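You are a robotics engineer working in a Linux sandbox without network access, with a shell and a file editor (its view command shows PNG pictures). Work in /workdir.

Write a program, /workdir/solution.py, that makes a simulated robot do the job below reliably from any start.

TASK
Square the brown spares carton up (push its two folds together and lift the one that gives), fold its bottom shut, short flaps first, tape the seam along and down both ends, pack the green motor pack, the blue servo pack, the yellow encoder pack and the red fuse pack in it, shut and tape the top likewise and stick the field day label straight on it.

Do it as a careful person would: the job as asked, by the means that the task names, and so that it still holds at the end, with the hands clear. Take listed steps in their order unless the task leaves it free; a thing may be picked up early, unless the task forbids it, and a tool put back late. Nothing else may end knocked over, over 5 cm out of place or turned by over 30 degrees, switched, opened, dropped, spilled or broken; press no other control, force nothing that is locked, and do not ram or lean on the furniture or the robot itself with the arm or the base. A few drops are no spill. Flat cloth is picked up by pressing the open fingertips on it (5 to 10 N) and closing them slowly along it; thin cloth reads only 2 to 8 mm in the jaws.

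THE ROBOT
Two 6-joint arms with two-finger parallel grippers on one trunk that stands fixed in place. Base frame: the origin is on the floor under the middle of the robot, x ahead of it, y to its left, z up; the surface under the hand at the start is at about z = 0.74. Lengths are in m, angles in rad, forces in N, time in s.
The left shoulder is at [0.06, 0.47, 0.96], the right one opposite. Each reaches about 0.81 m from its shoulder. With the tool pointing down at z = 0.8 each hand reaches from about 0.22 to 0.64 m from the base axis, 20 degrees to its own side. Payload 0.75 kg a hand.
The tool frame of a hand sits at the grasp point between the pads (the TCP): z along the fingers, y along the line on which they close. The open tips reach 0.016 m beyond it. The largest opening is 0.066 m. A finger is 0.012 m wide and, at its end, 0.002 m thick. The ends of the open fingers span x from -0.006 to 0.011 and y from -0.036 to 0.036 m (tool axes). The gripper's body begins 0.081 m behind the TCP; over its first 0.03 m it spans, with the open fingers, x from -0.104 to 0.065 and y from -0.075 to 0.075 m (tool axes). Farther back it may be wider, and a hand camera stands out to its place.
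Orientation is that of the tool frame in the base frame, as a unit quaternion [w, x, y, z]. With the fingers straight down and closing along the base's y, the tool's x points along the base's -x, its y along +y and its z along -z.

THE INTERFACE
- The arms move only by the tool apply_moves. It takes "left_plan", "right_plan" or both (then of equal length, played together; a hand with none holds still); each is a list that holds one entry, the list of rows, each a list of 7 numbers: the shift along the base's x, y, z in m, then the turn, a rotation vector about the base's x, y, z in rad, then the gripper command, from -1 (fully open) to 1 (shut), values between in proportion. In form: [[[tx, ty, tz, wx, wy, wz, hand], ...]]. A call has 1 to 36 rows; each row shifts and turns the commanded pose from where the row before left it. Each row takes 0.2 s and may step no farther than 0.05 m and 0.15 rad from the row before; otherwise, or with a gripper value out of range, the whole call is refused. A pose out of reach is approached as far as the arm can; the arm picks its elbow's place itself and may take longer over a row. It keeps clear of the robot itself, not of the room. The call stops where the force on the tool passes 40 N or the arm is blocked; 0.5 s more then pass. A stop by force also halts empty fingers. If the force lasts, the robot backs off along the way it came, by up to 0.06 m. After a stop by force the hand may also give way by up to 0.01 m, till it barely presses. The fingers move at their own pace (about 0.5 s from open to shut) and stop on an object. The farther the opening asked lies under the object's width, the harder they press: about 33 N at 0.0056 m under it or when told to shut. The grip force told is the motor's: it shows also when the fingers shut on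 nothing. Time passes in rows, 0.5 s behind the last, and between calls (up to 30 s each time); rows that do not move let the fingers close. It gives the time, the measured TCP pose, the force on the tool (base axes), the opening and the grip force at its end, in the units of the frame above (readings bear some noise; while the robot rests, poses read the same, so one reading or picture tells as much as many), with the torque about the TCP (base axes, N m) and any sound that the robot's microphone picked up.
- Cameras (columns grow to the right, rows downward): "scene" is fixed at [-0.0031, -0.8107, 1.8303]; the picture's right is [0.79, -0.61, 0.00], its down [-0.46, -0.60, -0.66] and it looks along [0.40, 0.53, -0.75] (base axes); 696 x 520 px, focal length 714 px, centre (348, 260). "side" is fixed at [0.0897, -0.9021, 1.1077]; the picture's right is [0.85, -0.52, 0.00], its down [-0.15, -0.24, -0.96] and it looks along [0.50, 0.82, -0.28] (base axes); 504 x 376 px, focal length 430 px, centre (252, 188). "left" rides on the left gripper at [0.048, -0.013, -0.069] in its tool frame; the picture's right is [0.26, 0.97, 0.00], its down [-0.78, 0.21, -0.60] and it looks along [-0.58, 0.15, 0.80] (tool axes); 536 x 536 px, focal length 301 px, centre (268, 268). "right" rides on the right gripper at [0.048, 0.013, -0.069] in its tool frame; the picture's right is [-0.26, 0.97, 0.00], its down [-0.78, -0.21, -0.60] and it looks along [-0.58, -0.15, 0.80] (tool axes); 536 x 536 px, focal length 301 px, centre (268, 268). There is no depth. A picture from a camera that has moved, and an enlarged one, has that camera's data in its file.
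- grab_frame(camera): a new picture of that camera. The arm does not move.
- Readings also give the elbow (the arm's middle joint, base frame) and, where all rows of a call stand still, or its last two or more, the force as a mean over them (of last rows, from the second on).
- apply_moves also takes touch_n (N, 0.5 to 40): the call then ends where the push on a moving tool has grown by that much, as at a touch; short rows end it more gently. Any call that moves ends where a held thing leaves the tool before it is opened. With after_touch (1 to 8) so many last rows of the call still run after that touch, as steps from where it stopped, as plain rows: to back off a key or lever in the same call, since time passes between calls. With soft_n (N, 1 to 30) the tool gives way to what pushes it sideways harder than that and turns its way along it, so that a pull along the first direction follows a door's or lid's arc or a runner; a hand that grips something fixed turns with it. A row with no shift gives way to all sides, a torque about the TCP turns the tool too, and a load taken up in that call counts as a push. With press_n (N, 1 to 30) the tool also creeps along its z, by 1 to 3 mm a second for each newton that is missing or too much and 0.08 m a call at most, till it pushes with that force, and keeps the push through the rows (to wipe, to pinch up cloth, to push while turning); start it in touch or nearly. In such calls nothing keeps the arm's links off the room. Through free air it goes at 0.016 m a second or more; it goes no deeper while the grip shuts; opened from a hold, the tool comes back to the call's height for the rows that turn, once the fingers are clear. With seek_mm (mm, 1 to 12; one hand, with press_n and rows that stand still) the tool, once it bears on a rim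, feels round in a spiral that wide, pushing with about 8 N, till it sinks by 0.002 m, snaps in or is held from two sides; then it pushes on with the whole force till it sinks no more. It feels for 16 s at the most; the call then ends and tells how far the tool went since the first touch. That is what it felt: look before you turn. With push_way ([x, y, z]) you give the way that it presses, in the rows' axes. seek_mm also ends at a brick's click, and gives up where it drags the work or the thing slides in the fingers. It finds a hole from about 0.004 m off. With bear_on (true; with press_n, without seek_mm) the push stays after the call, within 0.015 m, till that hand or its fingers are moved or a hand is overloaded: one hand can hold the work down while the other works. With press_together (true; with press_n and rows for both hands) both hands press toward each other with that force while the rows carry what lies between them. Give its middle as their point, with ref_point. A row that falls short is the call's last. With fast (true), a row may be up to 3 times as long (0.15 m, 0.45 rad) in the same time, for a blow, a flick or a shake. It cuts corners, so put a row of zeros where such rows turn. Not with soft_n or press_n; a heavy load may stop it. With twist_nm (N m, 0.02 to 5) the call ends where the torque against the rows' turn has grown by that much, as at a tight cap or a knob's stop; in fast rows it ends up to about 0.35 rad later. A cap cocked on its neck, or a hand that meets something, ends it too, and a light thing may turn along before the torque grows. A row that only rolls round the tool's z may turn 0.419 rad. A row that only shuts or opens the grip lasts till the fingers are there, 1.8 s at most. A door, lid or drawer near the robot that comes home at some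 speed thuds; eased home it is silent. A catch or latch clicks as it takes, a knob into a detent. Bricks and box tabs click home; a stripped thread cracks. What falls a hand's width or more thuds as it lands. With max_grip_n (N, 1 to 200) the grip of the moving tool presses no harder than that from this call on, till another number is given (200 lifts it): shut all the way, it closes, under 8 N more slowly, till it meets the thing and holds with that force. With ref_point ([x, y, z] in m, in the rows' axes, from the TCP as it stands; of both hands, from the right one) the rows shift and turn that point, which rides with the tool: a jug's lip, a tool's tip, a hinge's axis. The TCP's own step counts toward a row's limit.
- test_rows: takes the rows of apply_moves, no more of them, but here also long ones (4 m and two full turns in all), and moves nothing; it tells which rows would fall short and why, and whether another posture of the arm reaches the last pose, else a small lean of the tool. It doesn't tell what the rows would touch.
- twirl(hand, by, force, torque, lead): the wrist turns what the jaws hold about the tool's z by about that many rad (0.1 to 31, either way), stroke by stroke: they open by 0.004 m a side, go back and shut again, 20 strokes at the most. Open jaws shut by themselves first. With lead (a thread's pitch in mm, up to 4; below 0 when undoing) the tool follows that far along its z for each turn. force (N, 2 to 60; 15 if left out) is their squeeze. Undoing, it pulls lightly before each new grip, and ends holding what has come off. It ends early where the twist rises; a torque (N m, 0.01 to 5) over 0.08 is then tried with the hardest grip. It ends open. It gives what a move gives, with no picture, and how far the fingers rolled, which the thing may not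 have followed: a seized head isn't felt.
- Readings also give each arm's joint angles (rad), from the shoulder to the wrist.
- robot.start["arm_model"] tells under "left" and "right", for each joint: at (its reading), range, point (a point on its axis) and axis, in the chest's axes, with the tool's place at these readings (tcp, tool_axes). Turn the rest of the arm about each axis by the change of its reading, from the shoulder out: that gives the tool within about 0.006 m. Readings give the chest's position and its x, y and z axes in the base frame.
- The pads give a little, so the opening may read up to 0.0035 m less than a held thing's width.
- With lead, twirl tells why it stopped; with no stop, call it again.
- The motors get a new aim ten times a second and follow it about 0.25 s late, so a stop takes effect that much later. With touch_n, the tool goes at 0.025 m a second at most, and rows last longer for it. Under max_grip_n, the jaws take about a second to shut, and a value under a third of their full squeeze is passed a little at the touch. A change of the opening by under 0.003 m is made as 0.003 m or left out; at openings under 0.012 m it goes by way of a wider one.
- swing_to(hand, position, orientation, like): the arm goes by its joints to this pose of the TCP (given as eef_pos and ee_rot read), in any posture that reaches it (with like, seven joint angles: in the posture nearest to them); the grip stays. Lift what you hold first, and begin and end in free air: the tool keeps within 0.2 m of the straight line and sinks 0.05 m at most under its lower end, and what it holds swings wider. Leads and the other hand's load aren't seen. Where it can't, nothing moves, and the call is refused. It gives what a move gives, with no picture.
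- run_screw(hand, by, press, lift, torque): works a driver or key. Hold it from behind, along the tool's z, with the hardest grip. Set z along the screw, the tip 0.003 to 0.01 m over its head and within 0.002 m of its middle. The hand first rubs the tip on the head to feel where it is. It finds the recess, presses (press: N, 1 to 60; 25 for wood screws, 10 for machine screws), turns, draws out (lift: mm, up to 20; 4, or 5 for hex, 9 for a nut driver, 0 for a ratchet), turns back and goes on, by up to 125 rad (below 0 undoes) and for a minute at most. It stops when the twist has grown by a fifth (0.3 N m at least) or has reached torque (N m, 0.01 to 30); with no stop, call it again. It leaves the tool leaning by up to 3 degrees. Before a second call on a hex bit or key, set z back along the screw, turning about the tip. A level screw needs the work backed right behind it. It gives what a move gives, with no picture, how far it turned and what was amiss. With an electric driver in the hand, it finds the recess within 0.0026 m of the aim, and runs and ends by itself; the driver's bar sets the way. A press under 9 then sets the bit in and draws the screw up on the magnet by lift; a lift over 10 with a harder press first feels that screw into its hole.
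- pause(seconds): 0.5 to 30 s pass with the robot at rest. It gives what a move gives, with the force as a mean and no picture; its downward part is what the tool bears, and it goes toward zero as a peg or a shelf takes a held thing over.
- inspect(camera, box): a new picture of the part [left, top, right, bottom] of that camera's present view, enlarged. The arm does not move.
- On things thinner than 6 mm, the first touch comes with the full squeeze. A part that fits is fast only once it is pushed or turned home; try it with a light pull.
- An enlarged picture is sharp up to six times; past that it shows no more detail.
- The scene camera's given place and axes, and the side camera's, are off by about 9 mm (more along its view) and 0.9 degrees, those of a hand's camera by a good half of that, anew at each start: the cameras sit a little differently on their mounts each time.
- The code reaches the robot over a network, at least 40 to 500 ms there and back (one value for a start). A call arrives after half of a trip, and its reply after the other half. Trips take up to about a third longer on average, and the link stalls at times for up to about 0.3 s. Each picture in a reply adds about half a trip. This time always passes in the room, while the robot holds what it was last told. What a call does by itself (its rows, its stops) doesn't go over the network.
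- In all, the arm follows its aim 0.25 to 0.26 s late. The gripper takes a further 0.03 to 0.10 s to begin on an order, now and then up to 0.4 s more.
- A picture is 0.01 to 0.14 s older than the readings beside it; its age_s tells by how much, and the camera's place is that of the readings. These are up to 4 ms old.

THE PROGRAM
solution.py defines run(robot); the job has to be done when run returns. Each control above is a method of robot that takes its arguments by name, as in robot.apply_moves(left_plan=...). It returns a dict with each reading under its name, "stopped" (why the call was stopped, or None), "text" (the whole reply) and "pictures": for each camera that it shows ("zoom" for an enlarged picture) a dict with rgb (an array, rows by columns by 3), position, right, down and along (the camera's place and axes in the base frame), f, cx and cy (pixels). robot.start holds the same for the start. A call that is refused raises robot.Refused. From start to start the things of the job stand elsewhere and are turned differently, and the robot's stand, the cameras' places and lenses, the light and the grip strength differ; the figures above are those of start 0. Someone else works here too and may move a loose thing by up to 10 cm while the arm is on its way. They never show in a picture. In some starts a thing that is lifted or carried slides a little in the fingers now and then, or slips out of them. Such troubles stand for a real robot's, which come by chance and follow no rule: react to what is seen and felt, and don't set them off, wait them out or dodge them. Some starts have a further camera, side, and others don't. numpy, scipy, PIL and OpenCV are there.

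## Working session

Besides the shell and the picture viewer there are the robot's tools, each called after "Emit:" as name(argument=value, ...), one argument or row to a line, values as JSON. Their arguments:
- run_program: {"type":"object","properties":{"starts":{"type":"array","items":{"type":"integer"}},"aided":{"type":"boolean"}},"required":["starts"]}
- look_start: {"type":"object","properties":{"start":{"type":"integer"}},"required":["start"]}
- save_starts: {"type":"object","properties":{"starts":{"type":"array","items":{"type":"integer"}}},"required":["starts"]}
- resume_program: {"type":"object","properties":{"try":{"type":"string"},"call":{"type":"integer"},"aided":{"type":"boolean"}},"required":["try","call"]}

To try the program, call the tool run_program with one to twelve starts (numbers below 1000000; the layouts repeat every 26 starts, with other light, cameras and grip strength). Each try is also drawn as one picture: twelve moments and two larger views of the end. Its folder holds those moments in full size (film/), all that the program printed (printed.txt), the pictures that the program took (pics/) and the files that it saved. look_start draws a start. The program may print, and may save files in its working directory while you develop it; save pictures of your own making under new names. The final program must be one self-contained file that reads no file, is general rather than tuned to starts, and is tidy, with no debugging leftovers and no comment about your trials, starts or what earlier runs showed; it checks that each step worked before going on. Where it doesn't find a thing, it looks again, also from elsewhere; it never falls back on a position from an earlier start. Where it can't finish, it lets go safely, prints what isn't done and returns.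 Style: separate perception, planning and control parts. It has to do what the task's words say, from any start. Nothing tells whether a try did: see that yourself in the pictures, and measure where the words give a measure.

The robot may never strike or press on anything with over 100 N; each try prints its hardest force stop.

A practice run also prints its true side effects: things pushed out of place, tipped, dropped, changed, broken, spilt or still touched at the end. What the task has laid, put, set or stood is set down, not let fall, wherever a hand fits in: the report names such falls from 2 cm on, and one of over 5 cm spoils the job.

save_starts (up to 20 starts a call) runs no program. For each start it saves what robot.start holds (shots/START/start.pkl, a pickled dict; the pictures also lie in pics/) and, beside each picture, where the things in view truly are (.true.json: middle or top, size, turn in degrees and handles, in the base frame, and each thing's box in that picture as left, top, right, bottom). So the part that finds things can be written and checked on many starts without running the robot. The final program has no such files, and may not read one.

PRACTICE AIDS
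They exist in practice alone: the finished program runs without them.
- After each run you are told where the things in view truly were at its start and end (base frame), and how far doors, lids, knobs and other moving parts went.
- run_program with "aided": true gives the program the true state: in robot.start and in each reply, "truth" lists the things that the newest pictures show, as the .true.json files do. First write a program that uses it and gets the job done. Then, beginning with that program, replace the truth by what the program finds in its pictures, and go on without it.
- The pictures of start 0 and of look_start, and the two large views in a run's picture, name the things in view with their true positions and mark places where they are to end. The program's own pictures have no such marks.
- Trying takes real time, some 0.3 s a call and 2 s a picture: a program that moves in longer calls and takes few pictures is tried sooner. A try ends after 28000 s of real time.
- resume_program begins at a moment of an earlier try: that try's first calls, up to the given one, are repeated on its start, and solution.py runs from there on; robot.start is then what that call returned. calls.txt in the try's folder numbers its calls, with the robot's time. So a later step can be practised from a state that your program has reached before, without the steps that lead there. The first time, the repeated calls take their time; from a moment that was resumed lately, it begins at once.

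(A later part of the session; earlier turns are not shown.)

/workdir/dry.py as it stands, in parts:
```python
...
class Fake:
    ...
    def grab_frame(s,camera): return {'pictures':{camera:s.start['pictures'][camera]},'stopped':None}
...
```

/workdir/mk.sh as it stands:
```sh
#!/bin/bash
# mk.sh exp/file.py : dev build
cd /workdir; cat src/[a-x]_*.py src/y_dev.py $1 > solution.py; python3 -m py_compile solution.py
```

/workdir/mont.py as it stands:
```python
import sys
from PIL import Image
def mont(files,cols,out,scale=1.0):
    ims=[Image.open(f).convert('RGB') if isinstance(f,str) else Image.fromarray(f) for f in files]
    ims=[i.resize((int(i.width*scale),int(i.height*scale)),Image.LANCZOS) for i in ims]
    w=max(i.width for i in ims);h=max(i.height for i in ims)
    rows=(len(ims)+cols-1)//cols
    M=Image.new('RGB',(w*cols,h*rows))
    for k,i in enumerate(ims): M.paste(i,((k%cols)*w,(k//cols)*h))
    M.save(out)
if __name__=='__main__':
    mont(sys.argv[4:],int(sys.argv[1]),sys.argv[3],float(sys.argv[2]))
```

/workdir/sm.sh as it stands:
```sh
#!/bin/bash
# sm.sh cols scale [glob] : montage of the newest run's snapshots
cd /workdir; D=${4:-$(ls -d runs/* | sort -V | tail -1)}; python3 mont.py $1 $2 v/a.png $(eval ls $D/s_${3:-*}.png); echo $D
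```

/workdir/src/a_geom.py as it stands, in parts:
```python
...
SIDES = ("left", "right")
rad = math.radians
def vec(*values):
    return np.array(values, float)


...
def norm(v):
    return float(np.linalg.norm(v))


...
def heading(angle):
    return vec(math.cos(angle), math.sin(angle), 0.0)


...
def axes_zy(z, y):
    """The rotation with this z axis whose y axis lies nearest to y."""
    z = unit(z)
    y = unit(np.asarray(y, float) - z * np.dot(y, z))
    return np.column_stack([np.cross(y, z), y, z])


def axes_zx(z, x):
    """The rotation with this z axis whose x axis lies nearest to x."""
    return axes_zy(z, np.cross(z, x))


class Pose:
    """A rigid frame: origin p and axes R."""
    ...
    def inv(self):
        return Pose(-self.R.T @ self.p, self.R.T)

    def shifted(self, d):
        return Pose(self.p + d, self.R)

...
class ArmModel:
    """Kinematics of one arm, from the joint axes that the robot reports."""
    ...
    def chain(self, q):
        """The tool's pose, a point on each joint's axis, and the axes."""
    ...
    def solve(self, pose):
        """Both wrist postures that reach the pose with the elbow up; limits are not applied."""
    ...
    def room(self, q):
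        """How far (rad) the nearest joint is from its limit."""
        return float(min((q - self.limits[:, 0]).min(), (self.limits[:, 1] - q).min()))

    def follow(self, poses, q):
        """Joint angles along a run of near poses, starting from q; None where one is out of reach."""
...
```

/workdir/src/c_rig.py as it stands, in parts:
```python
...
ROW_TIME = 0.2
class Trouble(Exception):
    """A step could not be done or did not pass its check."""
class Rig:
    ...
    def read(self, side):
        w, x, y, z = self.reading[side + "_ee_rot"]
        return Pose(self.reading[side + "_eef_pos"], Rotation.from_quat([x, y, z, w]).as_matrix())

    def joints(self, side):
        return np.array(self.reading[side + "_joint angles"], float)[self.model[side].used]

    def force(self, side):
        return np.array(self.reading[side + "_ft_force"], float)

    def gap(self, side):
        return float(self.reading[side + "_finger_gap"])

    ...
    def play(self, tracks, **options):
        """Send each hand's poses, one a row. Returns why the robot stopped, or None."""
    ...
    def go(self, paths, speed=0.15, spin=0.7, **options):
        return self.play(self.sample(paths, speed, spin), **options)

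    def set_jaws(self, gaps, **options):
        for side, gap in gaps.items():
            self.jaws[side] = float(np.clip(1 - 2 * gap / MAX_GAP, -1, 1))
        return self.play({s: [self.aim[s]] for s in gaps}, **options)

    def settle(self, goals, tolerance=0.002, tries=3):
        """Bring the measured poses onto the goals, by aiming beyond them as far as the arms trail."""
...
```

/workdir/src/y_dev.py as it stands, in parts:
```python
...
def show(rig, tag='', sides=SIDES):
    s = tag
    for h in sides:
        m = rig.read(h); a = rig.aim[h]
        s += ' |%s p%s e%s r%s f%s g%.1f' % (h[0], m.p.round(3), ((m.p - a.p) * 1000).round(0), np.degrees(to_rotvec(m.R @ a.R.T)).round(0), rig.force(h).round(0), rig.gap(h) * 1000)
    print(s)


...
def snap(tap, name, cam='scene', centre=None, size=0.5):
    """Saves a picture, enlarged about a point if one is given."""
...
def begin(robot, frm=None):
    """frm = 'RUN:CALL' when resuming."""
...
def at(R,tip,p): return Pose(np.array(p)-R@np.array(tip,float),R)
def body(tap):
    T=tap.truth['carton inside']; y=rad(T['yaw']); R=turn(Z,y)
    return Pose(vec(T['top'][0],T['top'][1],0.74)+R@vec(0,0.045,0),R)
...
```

View /workdir/v/a.png

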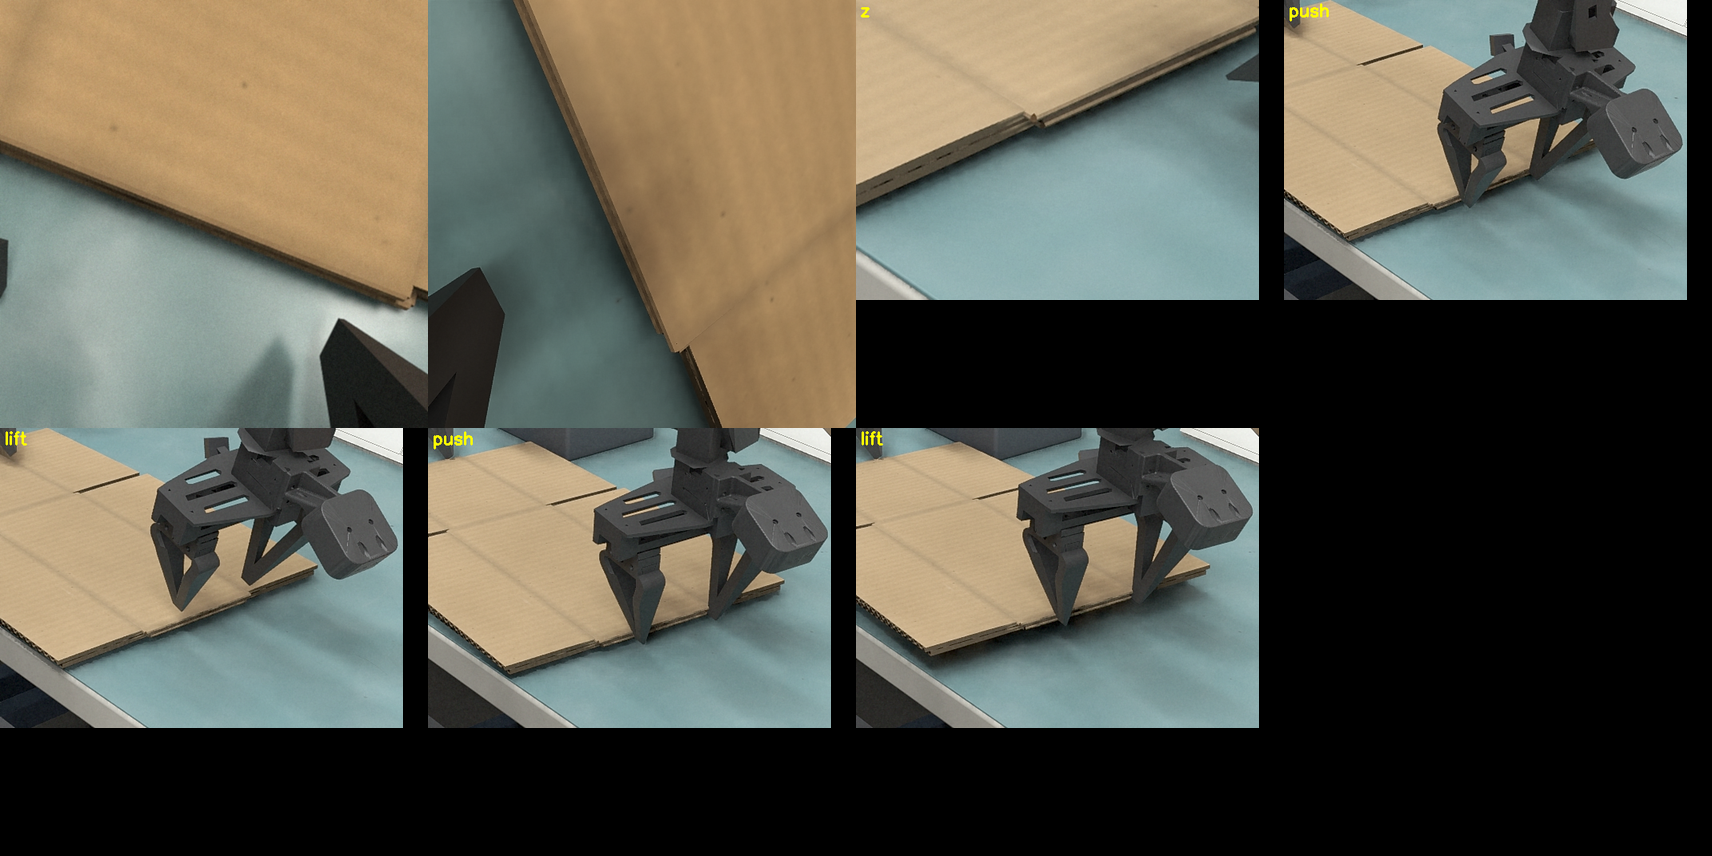

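```bash
cd /workdir; cat > exp/e6.py <<'E'
def run(robot):
    tap,rig=begin(robot,'009:34'); tip=vec(0,0,0.016)
    B=body(tap); e=B.R[:,0]; ang=lambda: tap.truth['carton left wall']['now']
    def st(tag):
        print(tag,(B.inv()(rig.read('left')(tip))*1000).round(),(B.inv()(rig.read('right')(tip))*1000).round(),rig.force('left').round(),rig.force('right').round(),ang(),tap.truth['carton inside']['top'][2],tap.n)
    rig.go({'right':rig.aim['right'].shifted(e*0.04+Z*0.03),'left':rig.aim['left'].shifted(-e*0.02+Z*0.03)})
    rig.set_jaws({'left':0})
    for tr in (35,22,45):
        B=B if robot.start.get('dry') else body(tap); e=B.R[:,0]
        RL=axes_zy(e*math.tan(rad(40))-Z,e); RR=axes_zx(-e*math.tan(rad(tr))-Z,-e)
        g={'left':at(RL,tip,B((-0.125,0,0.03))),'right':at(RR,tip,B((0.28,0,0.03)))}
        rig.go(g); rig.settle(g)
        for k in range(4):
            dz={s:(B.inv()(rig.read(s)(tip))[2]-(0.001 if s=='left' else 0.003)) for s in SIDES}
            if max(dz.values())<0.002: break
            rig.go({s:rig.aim[s].shifted(-Z*max(0,dz[s])) for s in SIDES},speed=0.05)
        st('down')
        rig.go({'left':rig.aim['left'].shifted(e*0.025),'right':rig.aim['right'].shifted(-e*0.025)},speed=0.03); st('in')
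        for i in range(8):
            if rig.go({'left':rig.aim['left'].shifted(e*0.006),'right':rig.aim['right'].shifted(-e*0.006)},speed=0.03): print('stop'); break
            if max(norm(rig.force(s)) for s in SIDES)>31 or ang()>4: break
        st(i)
        snap(tap,'push','side',B((0.24,0,0.02)),0.15); snap(tap,'push','left')
        if ang()>4: break
        a0=rig.aim['right']
        for dz in (0.012,0.022,0.035):
            if rig.go({'right':a0.shifted(Z*dz)},speed=0.05): print('stop'); break
            st(dz)
        if ang()>4: break
        rig.go({'right':[a0,a0.shifted(e*0.07),a0.shifted(e*0.07+Z*0.03)],'left':[rig.aim['left'],rig.aim['left'].shifted(-e*0.06),rig.aim['left'].shifted(-e*0.06+Z*0.03)]},speed=0.06)
E
./mk.sh exp/e6.py; python3 dry.py 009:34
```

```text
Traceback (most recent call last):
  File "/workdir/dry.py", line 48, in <module>
    with contextlib.redirect_stdout(buf if len(sys.argv)<3 else sys.stdout): G['run'](f)
  File "/workdir/solution.py", line 401, in run
    rig.go(g); rig.settle(g)
  File "/workdir/solution.py", line 250, in go
    return self.play(self.sample(paths, speed, spin), **options)
  File "/workdir/solution.py", line 217, in play
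    raise Trouble("a move of the %s arm is out of reach" % side)
<run_path>.Trouble: a move of the left arm is out of reach
```

Emit:
resume_program(
  try="009_start25",
  call=34,
  aided=true,
)

```text
start 25: the program crashed; ended at 53 s after 2 calls; force stops 0; side effects: none; picture: runs/012_start25/film.png
truly, at the start (base frame, m): green motor pack middle [0.439, 0.077, 0.76], turned -136.0 degrees; brown spares carton inside top [0.475, -0.175, 0.818], turned -90.0 degrees; blue servo pack middle [0.533, 0.196, 0.757], turned -100.0 degrees; yellow encoder pack middle [0.448, 0.231, 0.759], turned -25.0 degrees; red fuse pack middle [0.541, 0.092, 0.752], turned -51.0 degrees; field day label middle [0.625, 0.07, 0.815], turned -90.0 degrees; brown spares carton left bottom flap middle [0.435, -0.14, 0.748], turned to 0.0 degrees (shut 90.0, open 0.0); brown spares carton front bottom flap middle [0.431, -0.175, 0.742], turned to 0.0 degrees (shut 90.0, open 0.0); brown spares carton left wall middle [0.52, -0.14, 0.748], turned to 2.0 degrees (shut 90.0, open 0.0); brown spares carton back bottom flap middle [0.431, -0.325, 0.751], turned to 0.0 degrees (shut 90.0, open 0.0); brown spares carton right bottom flap middle [0.435, -0.36, 0.744], turned to -0.0 degrees (shut 90.0, open 0.0); brown spares carton back wall middle [0.52, -0.325, 0.751], turned to 178.0 degrees (shut 90.0, open 0.0); brown spares carton left top flap middle [0.605, -0.14, 0.748], turned to 0.0 degrees (shut 90.0, open 0.0); brown spares carton front top flap middle [0.609, -0.175, 0.742], turned to 0.0 degrees (shut 90.0, open 0.0); brown spares carton right wall middle [0.52, -0.36, 0.744], turned to 2.0 degrees (shut 90.0, open 0.0)
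truly, at the end (base frame, m): brown spares carton middle [0.454, -0.137, 0.742], turned -89.0 degrees; green motor pack middle [0.42, 0.341, 0.76], turned -177.0 degrees; brown spares carton inside top [0.409, -0.138, 0.818], turned -89.0 degrees; blue servo pack middle [0.533, 0.196, 0.757], turned -100.0 degrees; yellow encoder pack middle [0.448, 0.231, 0.759], turned -25.0 degrees; red fuse pack middle [0.516, 0.284, 0.752], turned 6.0 degrees; field day label middle [0.625, 0.07, 0.815], turned -90.0 degrees; brown spares carton right wall middle [0.457, -0.322, 0.744], turned to 2.0 degrees (shut 90.0, open 0.0); brown spares carton left wall middle [0.453, -0.102, 0.748], turned to 2.0 degrees (shut 90.0, open 0.0); brown spares carton right top flap middle [0.542, -0.32, 0.744], turned to -0.0 degrees (shut 90.0, open 0.0); brown spares carton back wall middle [0.457, -0.287, 0.751], turned to 178.0 degrees (shut 90.0, open 0.0); brown spares carton left top flap middle [0.538, -0.1, 0.748], turned to 0.0 degrees (shut 90.0, open 0.0); brown spares carton right bottom flap middle [0.372, -0.323, 0.744], turned to -0.0 degrees (shut 90.0, open 0.0); brown spares carton left bottom flap middle [0.368, -0.103, 0.748], turned to 0.0 degrees (shut 90.0, open 0.0); brown spares carton back top flap middle [0.545, -0.285, 0.751], turned to 0.0 degrees (shut 90.0, open 0.0); brown spares carton back bottom flap middle [0.368, -0.288, 0.751], turned to 0.0 degrees (shut 90.0, open 0.0)
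truly, parts that move: brown spares carton left bottom flap turns from 90 (shut) to 0 (open) degrees: 0 at the start, 0 to 0 on the way, 0 at the end; brown spares carton front bottom flap turns from 90 (shut) to 0 (open) degrees: 0 at the start, 0 to 0 on the way, 0 at the end; brown spares carton left wall turns from 90 (shut) to 0 (open) degrees: 2 at the start, 2 to 2 on the way, 2 at the end; brown spares carton back bottom flap turns from 90 (shut) to 0 (open) degrees: 0 at the start, 0 to 0 on the way, 0 at the end; brown spares carton right bottom flap turns from 90 (shut) to 0 (open) degrees: -0 at the start, -0 to -0 on the way, -0 at the end; brown spares carton back wall turns from 90 (shut) to 0 (open) degrees: 178 at the start, 178 to 178 on the way, 178 at the end; brown spares carton left top flap turns from 90 (shut) to 0 (open) degrees: 0 at the start, 0 to 0 on the way, 0 at the end; brown spares carton front top flap turns from 90 (shut) to 0 (open) degrees: 0 at the start, 0 to 0 on the way, 0 at the end
Traceback (most recent call last):
  File "solution.py", line 401, in run
    rig.go(g); rig.settle(g)
    ~~~~~~^^^
  File "solution.py", line 250, in go
    return self.play(self.sample(paths, speed, spin), **options)
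           ~~~~~~~~~^^^^^^^^^^^^^^^^^^^^^^^^^^^^^^^^^^^^^^^^^^^^
  File "solution.py", line 217, in play
    raise Trouble("a move of the %s arm is out of reach" % side)
<run_path>.Trouble: a move of the left arm is out of reach
```

```bash
cd /workdir; ./sm.sh 4 0.7
```

```text
runs/012_start25ls: cannot access 'runs/012_start25/s_*.png': No such file or directory
Traceback (most recent call last):
  File "/workdir/mont.py", line 12, in <module>
    mont(sys.argv[4:],int(sys.argv[1]),sys.argv[3],float(sys.argv[2]))
    ~~~~^^^^^^^^^^^^^^^^^^^^^^^^^^^^^^^^^^^^^^^^^^^^^^^^^^^^^^^^^^^^^^
  File "/workdir/mont.py", line 6, in mont
    w=max(i.width for i in ims);h=max(i.height for i in ims)
ValueError: max() iterable argument is empty
```

View /workdir/v/a.png

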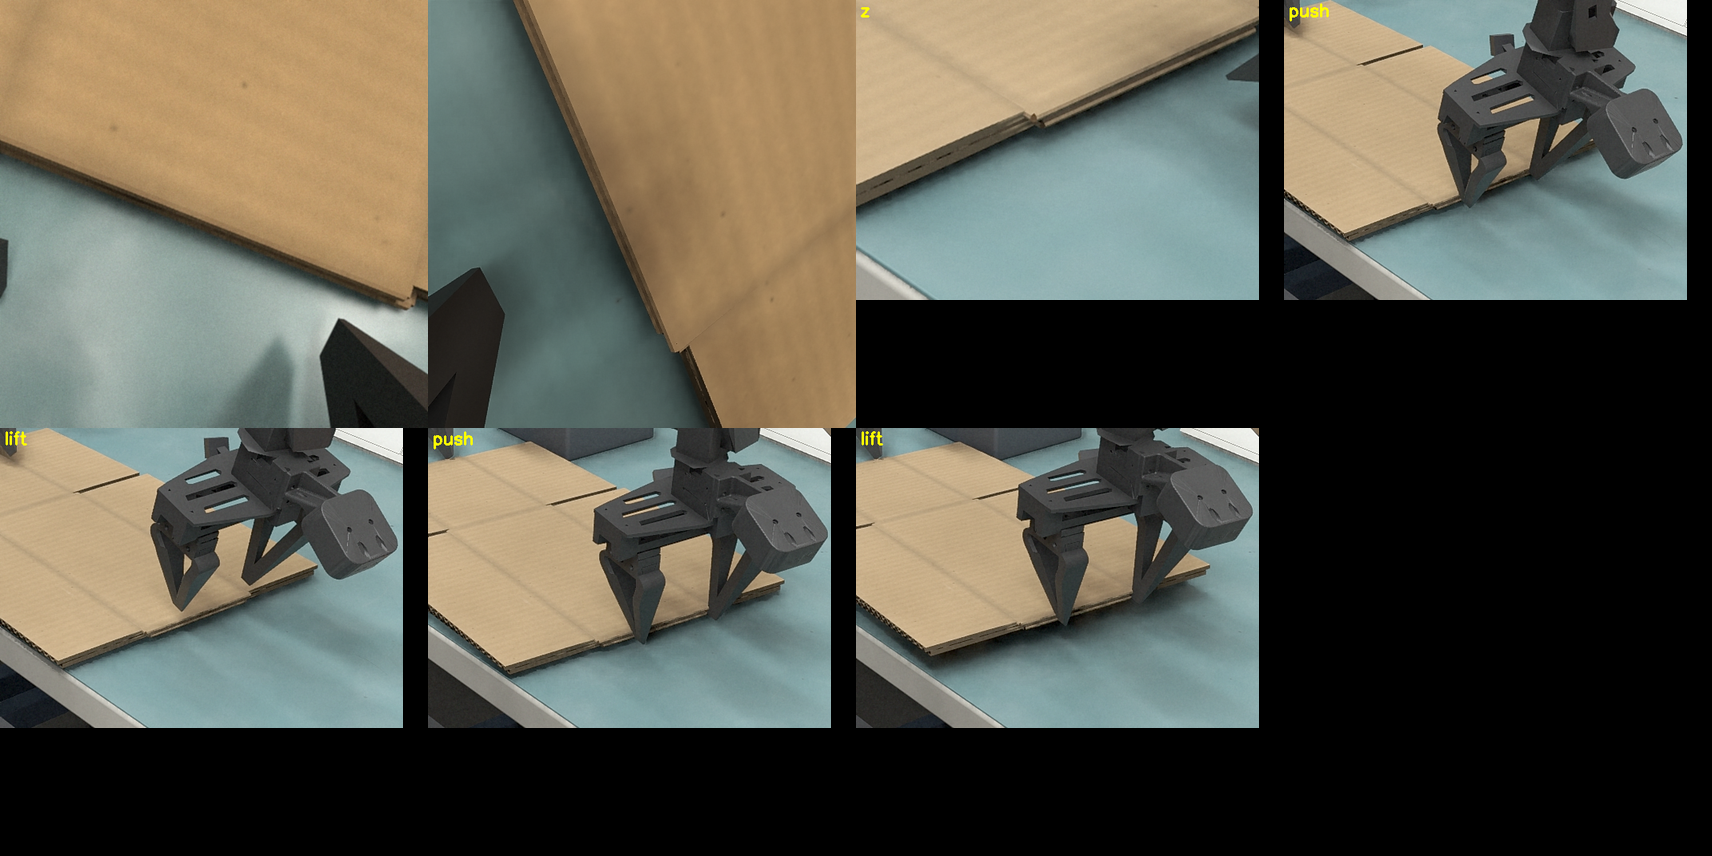

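```bash
cd /workdir; sed -i 's/^cd \/workdir; D=/cd \/workdir; rm -f v\/a.png; D=/' sm.sh; sed -i 's/RL=axes_zy(e\*math.tan(rad(40))-Z,e)/RL=axes_zy(e*math.tan(rad(40))-Z,-e)/' exp/e6.py; ./mk.sh exp/e6.py; python3 dry.py 009:34
```

```text
dry ok, t=98
```

Emit:
resume_program(
  try="009_start25",
  call=34,
  aided=true,
)

```text
start 25: the program crashed; ended at 78 s after 26 calls; force stops 1, the hardest at 40 N; side effects: sp carton right is still touched; sp label is still touched; picture: runs/013_start25/film.png
truly, at the start (base frame, m): green motor pack middle [0.439, 0.077, 0.76], turned -136.0 degrees; brown spares carton inside top [0.475, -0.175, 0.818], turned -90.0 degrees; blue servo pack middle [0.533, 0.196, 0.757], turned -100.0 degrees; yellow encoder pack middle [0.448, 0.231, 0.759], turned -25.0 degrees; red fuse pack middle [0.541, 0.092, 0.752], turned -51.0 degrees; field day label middle [0.625, 0.07, 0.815], turned -90.0 degrees; brown spares carton left bottom flap middle [0.435, -0.14, 0.748], turned to 0.0 degrees (shut 90.0, open 0.0); brown spares carton front bottom flap middle [0.431, -0.175, 0.742], turned to 0.0 degrees (shut 90.0, open 0.0); brown spares carton left wall middle [0.52, -0.14, 0.748], turned to 2.0 degrees (shut 90.0, open 0.0); brown spares carton back bottom flap middle [0.431, -0.325, 0.751], turned to 0.0 degrees (shut 90.0, open 0.0); brown spares carton right bottom flap middle [0.435, -0.36, 0.744], turned to -0.0 degrees (shut 90.0, open 0.0); brown spares carton back wall middle [0.52, -0.325, 0.751], turned to 178.0 degrees (shut 90.0, open 0.0); brown spares carton left top flap middle [0.605, -0.14, 0.748], turned to 0.0 degrees (shut 90.0, open 0.0); brown spares carton front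 top flap middle [0.609, -0.175, 0.742], turned to 0.0 degrees (shut 90.0, open 0.0); brown spares carton right wall middle [0.52, -0.36, 0.744], turned to 2.0 degrees (shut 90.0, open 0.0)
truly, at the end (base frame, m): brown spares carton middle [0.471, -0.124, 0.742], turned -99.0 degrees; green motor pack middle [0.42, 0.341, 0.76], turned -177.0 degrees; brown spares carton inside top [0.427, -0.117, 0.818], turned -99.0 degrees; blue servo pack middle [0.533, 0.196, 0.757], turned -100.0 degrees; yellow encoder pack middle [0.448, 0.231, 0.759], turned -25.0 degrees; red fuse pack middle [0.516, 0.284, 0.752], turned 6.0 degrees; field day label middle [0.625, 0.07, 0.815], turned -90.0 degrees; brown spares carton left wall middle [0.477, -0.09, 0.748], turned to 2.0 degrees (shut 90.0, open 0.0); brown spares carton right wall middle [0.443, -0.307, 0.744], turned to 2.0 degrees (shut 90.0, open 0.0); brown spares carton left top flap middle [0.56, -0.103, 0.748], turned to 0.0 degrees (shut 90.0, open 0.0); brown spares carton left bottom flap middle [0.393, -0.076, 0.748], turned to 0.0 degrees (shut 90.0, open 0.0); brown spares carton front top flap middle [0.559, -0.138, 0.742], turned to 0.2 degrees (shut 90.0, open 0.0); brown spares carton back wall middle [0.448, -0.272, 0.751], turned to 178.0 degrees (shut 90.0, open 0.0); brown spares carton right bottom flap middle [0.359, -0.294, 0.744], turned to 0.0 degrees (shut 90.0, open 0.0); brown spares carton front bottom flap middle [0.383, -0.111, 0.742], turned to 0.1 degrees (shut 90.0, open 0.0); brown spares carton back top flap middle [0.536, -0.286, 0.751], turned to 0.0 degrees (shut 90.0, open 0.0)
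truly, parts that move: brown spares carton left bottom flap turns from 90 (shut) to 0 (open) degrees: 0 at the start, 0 to 0 on the way, 0 at the end; brown spares carton front bottom flap turns from 90 (shut) to 0 (open) degrees: 0 at the start, 0 to 0.1 on the way, 0.1 at the end; brown spares carton left wall turns from 90 (shut) to 0 (open) degrees: 2 at the start, 2 to 2 on the way, 2 at the end; brown spares carton back bottom flap turns from 90 (shut) to 0 (open) degrees: 0 at the start, 0 to 0 on the way, 0 at the end; brown spares carton right bottom flap turns from 90 (shut) to 0 (open) degrees: -0 at the start, -0 to -0 on the way, 0 at the end; brown spares carton back wall turns from 90 (shut) to 0 (open) degrees: 178 at the start, 178 to 178 on the way, 178 at the end; brown spares carton left top flap turns from 90 (shut) to 0 (open) degrees: 0 at the start, 0 to 0 on the way, 0 at the end; brown spares carton front top flap turns from 90 (shut) to 0 (open) degrees: 0 at the start, 0 to 0.2 on the way, 0.2 at the end
down [-123.    0.   -1.] [281.   0.   3.] [-4.  3.  2.] [-6.  1. 10.] 2.0 0.818 41
in [-105.    8.   -4.] [266.   4.   1.] [-4.  8.  2.] [ 3. -4.  6.] 2.0 0.819 42
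stop
3 [-102.   28.   -3.] [269.  10.   2.] [-6.  4.  7.] [-0. -1.  3.] 2.0 0.819 46
0.012 [-102.   28.   -3.] [269.   8.   8.] [-5.  4.  7.] [ 3. -0. -3.] 2.0 0.819 49
0.022 [-102.   28.   -2.] [268.   8.  17.] [-4.  2.  5.] [ 3.  0. -3.] 2.0 0.819 50
0.035 [-102.   28.   -2.] [268.   9.  30.] [-3.  2.  5.] [ 2.  0. -3.] 2.0 0.819 51
down [-124.    3.    3.] [280.   2.   1.] [-6.  6.  5.] [-1. -0.  4.] 2.0 0.818 57
in [-108.   14.    3.] [257.   1.   1.] [-6.  7.  6.] [-2.  1.  4.] 2.0 0.818 58
Traceback (most recent call last):
  File "solution.py", line 409, in run
    if rig.go({'left':rig.aim['left'].shifted(e*0.006),'right':rig.aim['right'].shifted(-e*0.006)},speed=0.03): print('stop'); break
       ~~~~~~^^^^^^^^^^^^^^^^^^^^^^^^^^^^^^^^^^^^^^^^^^^^^^^^^^^^^^^^^^^^^^^^^^^^^^^^^^^^^^^^^^^^^^^^^^^^^^^^^
  File "solution.py", line 250, in go
    return self.play(self.sample(paths, speed, spin), **options)
           ~~~~~~~~~^^^^^^^^^^^^^^^^^^^^^^^^^^^^^^^^^^^^^^^^^^^^
  File "solution.py", line 217, in play
    raise Trouble("a move of the %s arm is out of reach" % side)
<run_path>.Trouble: a move of the left arm is out of reach
```

```bash
cd /workdir; cat > fitk.py <<'E'
import pickle,json,glob,sys
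exec(open('src/a_geom.py').read())
np.set_printoptions(precision=3,suppress=True,linewidth=150)
D={h:[] for h in SIDES}
for d in sys.argv[1:]:
    d=glob.glob('runs/%s*'%d)[0]; first=pickle.load(open(d+'/first.pkl','rb'))
    M={h:ArmModel(first['arm_model'][h],np.array(first['chest position'])) for h in SIDES}
    prev={}
    for r in map(json.loads,open(d+'/recs.jsonl')):
        if r['call']!='apply_moves' or not r.get('aim') or r['stop']: continue
        for h in SIDES:
            m=M[h]; q=np.array(r['read'][h+'_joint angles'])[m.used]
            w,x,y,z=r['read'][h+'_ee_rot']; P=Pose(r['read'][h+'_eef_pos'],Rotation.from_quat([x,y,z,w]).as_matrix())
            q0=m.follow([P],q); qc=m.follow([Pose(*r['aim'][h][:2])],q)
            if qc is None or q0 is None: continue
            T,pts,ax=m.chain(q); F=np.array(r['read'][h+'_ft_force']); Mo=np.array(r['read'][h+'_moment'])
            tau=np.array([a@(np.cross(T.p-p,F)+Mo) for p,a in zip(pts,ax)])
            D[h].append(np.r_[qc[0]-q0[0],tau,q])
for h in SIDES:
    A=np.array(D[h]); print(h,len(A))
    for j in range(6):
        x,y=A[:,j],A[:,6+j]; k=np.polyfit(x,y,1); print('  j',j,'K %.1f off %.2f res %.2f'%(-k[0],k[1],np.std(y-np.polyval(k,x))),'err pct',np.percentile(x*1000,[5,25,50,75,95]),'tau',np.percentile(y,[5,25,50,75,95]))
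E
python3 fitk.py 011 013
```

```text
left 63
  j 0 K 45.1 off -0.66 res 0.85 err pct [-32.584 -20.664 -13.411   4.845  33.615] tau [-3.067 -0.85  -0.187  0.5    0.937]
  j 1 K 77.9 off -1.69 res 1.43 err pct [-41.304 -15.178  -9.741   3.474  20.266] tau [-3.635 -2.355 -0.305  0.039  1.141]
  j 2 K 77.9 off 0.53 res 1.45 err pct [-27.557 -12.702   0.926   9.281  16.631] tau [-2.443 -0.669  0.878  1.22   4.531]
  j 3 K 3.6 off -0.21 res 0.35 err pct [-18.859 -15.167  -9.22   -4.251  52.547] tau [-1.042 -0.277 -0.083  0.006  0.168]
  j 4 K 16.1 off 0.35 res 0.87 err pct [-15.277  -7.108  -1.799   0.764   6.685] tau [-0.982 -0.477  0.666  0.886  1.965]
  j 5 K 0.5 off 0.06 res 0.10 err pct [-43.557   3.961  12.261  20.141  35.855] tau [-0.069 -0.003  0.031  0.079  0.275]
right 63
  j 0 K 67.5 off -0.58 res 0.33 err pct [-16.308 -10.319  -6.936   0.375  58.078] tau [-4.703 -0.462 -0.042  0.119  0.42 ]
  j 1 K 76.4 off -0.61 res 0.88 err pct [-24.985 -15.026  -0.709   2.766   9.692] tau [-2.938 -0.529 -0.076  0.485  1.212]
  j 2 K 108.3 off 0.71 res 1.16 err pct [-4.863 -0.138  3.302  6.677 10.906] tau [-2.086 -0.234  0.345  0.96   2.637]
  j 3 K 44.0 off 0.27 res 0.36 err pct [-1.499  6.131 11.027 15.914 28.614] tau [-1.71  -0.176 -0.048  0.021  0.175]
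  j 4 K 42.2 off -0.27 res 0.52 err pct [-22.293 -17.883 -14.907  -6.22    1.65 ] tau [-0.649 -0.172  0.239  0.575  1.417]
  j 5 K 3.5 off -0.02 res 0.05 err pct [-13.971  -9.663  -4.519  -0.146   9.787] tau [-0.089 -0.032 -0.005  0.02   0.048]
```

```bash
cd /workdir; cat >> src/c_rig.py <<'E'

    def posture(self, side, pose):
        """The joint angles for a pose that are nearest the present ones and clear of the limits."""
        model, now = self.model[side], self.joints(side)
        options = [q for q in model.solve(pose) if model.room(q) > 0.02]
        if not options:
            raise Trouble("a pose of the %s arm is out of reach" % side)
        return min(options, key=lambda q: np.abs(q - now).max() + 3 * (q[4] * now[4] < 0))

    def swing(self, goals, speed=0.25, spin=0.65):
        """Go to the poses along straight lines in joint space."""
        ends = {s: (self.model[s].follow([self.aim[s]], self.joints(s))[0], self.posture(s, g))
                for s, g in goals.items()}
        rows = 1
        for s, (a, b) in ends.items():
            probe = [self.model[s].chain(a + (b - a) * k / 12)[0] for k in range(13)]
            for u, v in zip(probe, probe[1:]):
                d, angle = u.gap(v)
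                rows = max(rows, math.ceil(12 * max(d / speed, angle / spin) / ROW_TIME * 1.05))
        return self.play({s: [self.model[s].chain(a + (b - a) * k / rows)[0] for k in range(1, rows)] + [goals[s]]
                          for s, (a, b) in ends.items()})
E
cat > exp/e7.py <<'E'
def run(robot):
    tap,rig=begin(robot); rng=np.random.default_rng(1)
    for i in range(26):
        g={}
        for s,sg in (('left',1),('right',-1)):
            m=rig.model[s]
            for _ in range(2000):
                p=vec(rng.uniform(0.28,0.52),sg*rng.uniform(0.1,0.45),rng.uniform(0.92,1.05))
                tilt=rad(rng.uniform(0,80)); az=-sg*rad(rng.uniform(-10,120))
                z=math.sin(tilt)*heading(az)-math.cos(tilt)*Z
                P=Pose(p,axes_zy(z,rng.normal(size=3)))
                look=P.R@vec(-0.58,0.15*sg,0.8)
                if look[2]>-0.35 or look[0]<-0.1: continue
                qs=[q for q in m.solve(P) if q[4]>0.3 and m.room(q)>0.15 and q[2]>0.35]
                if not qs: continue
                a=rig.joints(s); ps=[m.chain(a+(qs[0]-a)*k/10)[0].p for k in range(11)]
                if min(x[2] for x in ps)>0.9 and max(x[0] for x in ps)<0.56 and min(sg*x[1] for x in ps)>0.08 and np.abs(qs[0]-a).max()<2: break
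            g[s]=P
        if rig.swing(g): print('stop',i)
        tap.grab_frame(camera='left'); tap.grab_frame(camera='right')
    show(rig)
E
./mk.sh exp/e7.py; python3 dry.py 25
```

```text
dry ok, t=111
```

Emit:
run_program(
  starts=[25,4],
)

```text
start 25: the program ran to its end; ended at 117 s after 78 calls; force stops 0; side effects: none; picture: runs/014_start25/film.png
truly, at the start (base frame, m): green motor pack middle [0.439, 0.077, 0.76], turned -136.0 degrees; brown spares carton inside top [0.475, -0.175, 0.818], turned -90.0 degrees; blue servo pack middle [0.533, 0.196, 0.757], turned -100.0 degrees; yellow encoder pack middle [0.448, 0.231, 0.759], turned -25.0 degrees; red fuse pack middle [0.541, 0.092, 0.752], turned -51.0 degrees; field day label middle [0.625, 0.07, 0.815], turned -90.0 degrees; brown spares carton left bottom flap middle [0.435, -0.14, 0.748], turned to 0.0 degrees (shut 90.0, open 0.0); brown spares carton front bottom flap middle [0.431, -0.175, 0.742], turned to 0.0 degrees (shut 90.0, open 0.0); brown spares carton left wall middle [0.52, -0.14, 0.748], turned to 2.0 degrees (shut 90.0, open 0.0); brown spares carton back bottom flap middle [0.431, -0.325, 0.751], turned to 0.0 degrees (shut 90.0, open 0.0); brown spares carton right bottom flap middle [0.435, -0.36, 0.744], turned to -0.0 degrees (shut 90.0, open 0.0); brown spares carton back wall middle [0.52, -0.325, 0.751], turned to 178.0 degrees (shut 90.0, open 0.0); brown spares carton left top flap middle [0.605, -0.14, 0.748], turned to 0.0 degrees (shut 90.0, open 0.0); brown spares carton front top flap middle [0.609, -0.175, 0.742], turned to 0.0 degrees (shut 90.0, open 0.0); brown spares carton right wall middle [0.52, -0.36, 0.744],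 turned to 2.0 degrees (shut 90.0, open 0.0)
truly, at the end (base frame, m): brown spares carton middle [0.52, -0.175, 0.742], turned -90.0 degrees; green motor pack middle [0.439, 0.077, 0.76], turned -136.0 degrees; brown spares carton inside top [0.475, -0.175, 0.818], turned -90.0 degrees; blue servo pack middle [0.533, 0.196, 0.757], turned -100.0 degrees; yellow encoder pack middle [0.448, 0.231, 0.759], turned -25.0 degrees; red fuse pack middle [0.541, 0.092, 0.752], turned -51.0 degrees; field day label middle [0.625, 0.07, 0.815], turned -90.0 degrees; brown spares carton front bottom flap middle [0.431, -0.175, 0.742], turned to 0.0 degrees (shut 90.0, open 0.0); brown spares carton left bottom flap middle [0.435, -0.14, 0.748], turned to 0.0 degrees (shut 90.0, open 0.0); brown spares carton back bottom flap middle [0.431, -0.325, 0.751], turned to 0.0 degrees (shut 90.0, open 0.0); brown spares carton left wall middle [0.52, -0.14, 0.748], turned to 2.0 degrees (shut 90.0, open 0.0); brown spares carton back wall middle [0.52, -0.325, 0.751], turned to 178.0 degrees (shut 90.0, open 0.0); brown spares carton right bottom flap middle [0.435, -0.36, 0.744], turned to -0.0 degrees (shut 90.0, open 0.0); brown spares carton right wall middle [0.52, -0.36, 0.744], turned to 2.0 degrees (shut 90.0, open 0.0); brown spares carton left top flap middle [0.605, -0.14, 0.748], turned to 0.0 degrees (shut 90.0, open 0.0); brown spares carton front top flap middle [0.609, -0.175, 0.742], turned to 0.0 degrees (shut 90.0, open 0.0)
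truly, parts that move: brown spares carton left bottom flap turns from 90 (shut) to 0 (open) degrees: 0 at the start, 0 to 0 on the way, 0 at the end; brown spares carton front bottom flap turns from 90 (shut) to 0 (open) degrees: 0 at the start, 0 to 0 on the way, 0 at the end; brown spares carton left wall turns from 90 (shut) to 0 (open) degrees: 2 at the start, 2 to 2 on the way, 2 at the end; brown spares carton back bottom flap turns from 90 (shut) to 0 (open) degrees: 0 at the start, 0 to 0 on the way, 0 at the end; brown spares carton right bottom flap turns from 90 (shut) to 0 (open) degrees: -0 at the start, -0 to -0 on the way, -0 at the end; brown spares carton back wall turns from 90 (shut) to 0 (open) degrees: 178 at the start, 178 to 178 on the way, 178 at the end; brown spares carton left top flap turns from 90 (shut) to 0 (open) degrees: 0 at the start, 0 to 0 on the way, 0 at the end; brown spares carton front top flap turns from 90 (shut) to 0 (open) degrees: 0 at the start, 0 to 0 on the way, 0 at the end
 |l p[0.32  0.139 1.029] e[ 4.  3. -2.] r[ 1. -0.  1.] f[ 3. -2. -0.] g65.9 |r p[ 0.428 -0.215  0.951] e[-5. -3.  1.] r[-0.  2. -0.] f[-3. -1. -0.] g65.9

start 4: the program ran to its end; ended at 141 s after 78 calls; force stops 0; side effects: none; picture: runs/014_start4/film.png
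truly, at the start (base frame, m): brown spares carton middle [0.477, -0.269, 0.742], turned -110.0 degrees; green motor pack middle [0.358, 0.073, 0.76], turned 117.0 degrees; brown spares carton inside top [0.435, -0.254, 0.818], turned -110.0 degrees; blue servo pack middle [0.44, -0.06, 0.757], turned 81.0 degrees; yellow encoder pack middle [0.45, 0.128, 0.759], turned 82.0 degrees; red fuse pack middle [0.325, -0.104, 0.752], turned 60.0 degrees; field day label middle [0.581, -0.025, 0.815], turned -64.0 degrees; brown spares carton back bottom flap middle [0.342, -0.38, 0.751], turned to 0.0 degrees (shut 90.0, open 0.0); brown spares carton back wall middle [0.426, -0.41, 0.751], turned to 178.0 degrees (shut 90.0, open 0.0); brown spares carton right bottom flap middle [0.334, -0.415, 0.744], turned to -0.0 degrees (shut 90.0, open 0.0); brown spares carton right wall middle [0.414, -0.444, 0.744], turned to 2.0 degrees (shut 90.0, open 0.0); brown spares carton front bottom flap middle [0.393, -0.239, 0.742], turned to 0.0 degrees (shut 90.0, open 0.0); brown spares carton back top flap middle [0.509, -0.44, 0.751], turned to 0.0 degrees (shut 90.0, open 0.0); brown spares carton left bottom flap middle [0.409, -0.207, 0.748], turned to 0.0 degrees (shut 90.0, open 0.0); brown spares carton left wall middle [0.489, -0.236, 0.748], turned to 2.0 degrees (shut 90.0, open 0.0); brown spares carton right top flap middle [0.494, -0.472, 0.744], turned to -0.0 degrees (shut 90.0, open 0.0)
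truly, at the end (base frame, m): brown spares carton middle [0.477, -0.269, 0.742], turned -110.0 degrees; green motor pack middle [0.358, 0.073, 0.76], turned 117.0 degrees; brown spares carton inside top [0.435, -0.254, 0.818], turned -110.0 degrees; blue servo pack middle [0.44, -0.06, 0.757], turned 81.0 degrees; yellow encoder pack middle [0.45, 0.128, 0.759], turned 82.0 degrees; red fuse pack middle [0.325, -0.104, 0.752], turned 60.0 degrees; field day label middle [0.581, -0.025, 0.815], turned -64.0 degrees; brown spares carton back bottom flap middle [0.342, -0.38, 0.751], turned to 0.0 degrees (shut 90.0, open 0.0); brown spares carton right bottom flap middle [0.334, -0.415, 0.744], turned to -0.0 degrees (shut 90.0, open 0.0); brown spares carton back wall middle [0.426, -0.41, 0.751], turned to 178.0 degrees (shut 90.0, open 0.0); brown spares carton right wall middle [0.414, -0.444, 0.744], turned to 2.0 degrees (shut 90.0, open 0.0); brown spares carton front bottom flap middle [0.393, -0.239, 0.742], turned to 0.0 degrees (shut 90.0, open 0.0); brown spares carton back top flap middle [0.509, -0.44, 0.751], turned to 0.0 degrees (shut 90.0, open 0.0); brown spares carton left bottom flap middle [0.409, -0.207, 0.748], turned to 0.0 degrees (shut 90.0, open 0.0); brown spares carton right top flap middle [0.494, -0.472, 0.744], turned to -0.0 degrees (shut 90.0, open 0.0); brown spares carton left wall middle [0.489, -0.236, 0.748], turned to 2.0 degrees (shut 90.0, open 0.0)
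truly, parts that move: brown spares carton back bottom flap turns from 90 (shut) to 0 (open) degrees: 0 at the start, 0 to 0 on the way, 0 at the end; brown spares carton back wall turns from 90 (shut) to 0 (open) degrees: 178 at the start, 178 to 178 on the way, 178 at the end; brown spares carton right bottom flap turns from 90 (shut) to 0 (open) degrees: -0 at the start, -0 to -0 on the way, -0 at the end; brown spares carton right wall turns from 90 (shut) to 0 (open) degrees: 2 at the start, 2 to 2 on the way, 2 at the end; brown spares carton front bottom flap turns from 90 (shut) to 0 (open) degrees: 0 at the start, 0 to 0 on the way, 0 at the end; brown spares carton back top flap turns from 90 (shut) to 0 (open) degrees: 0 at the start, 0 to 0 on the way, 0 at the end; brown spares carton left bottom flap turns from 90 (shut) to 0 (open) degrees: 0 at the start, 0 to 0 on the way, 0 at the end; brown spares carton left wall turns from 90 (shut) to 0 (open) degrees: 2 at the start, 2 to 2 on the way, 2 at the end
 |l p[0.309 0.366 0.957] e[-1.  1.  5.] r[ 1.  2. -1.] f[ 2. -1.  1.] g66.1 |r p[ 0.358 -0.37   1.012] e[ 1.  2. -1.] r[-1.  0.  0.] f[3. 1. 1.] g66.1
```

```bash
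cd /workdir; ls runs | tail -3; python3 fitk.py 014 015
```

```text
013_start25
014_start25
014_start4Traceback (most recent call last):
  File "/workdir/fitk.py", line 6, in <module>
    d=glob.glob('runs/%s*'%d)[0]; first=pickle.load(open(d+'/first.pkl','rb'))
      ~~~~~~~~~~~~~~~~~~~~~~~^^^
IndexError: list index out of range
```

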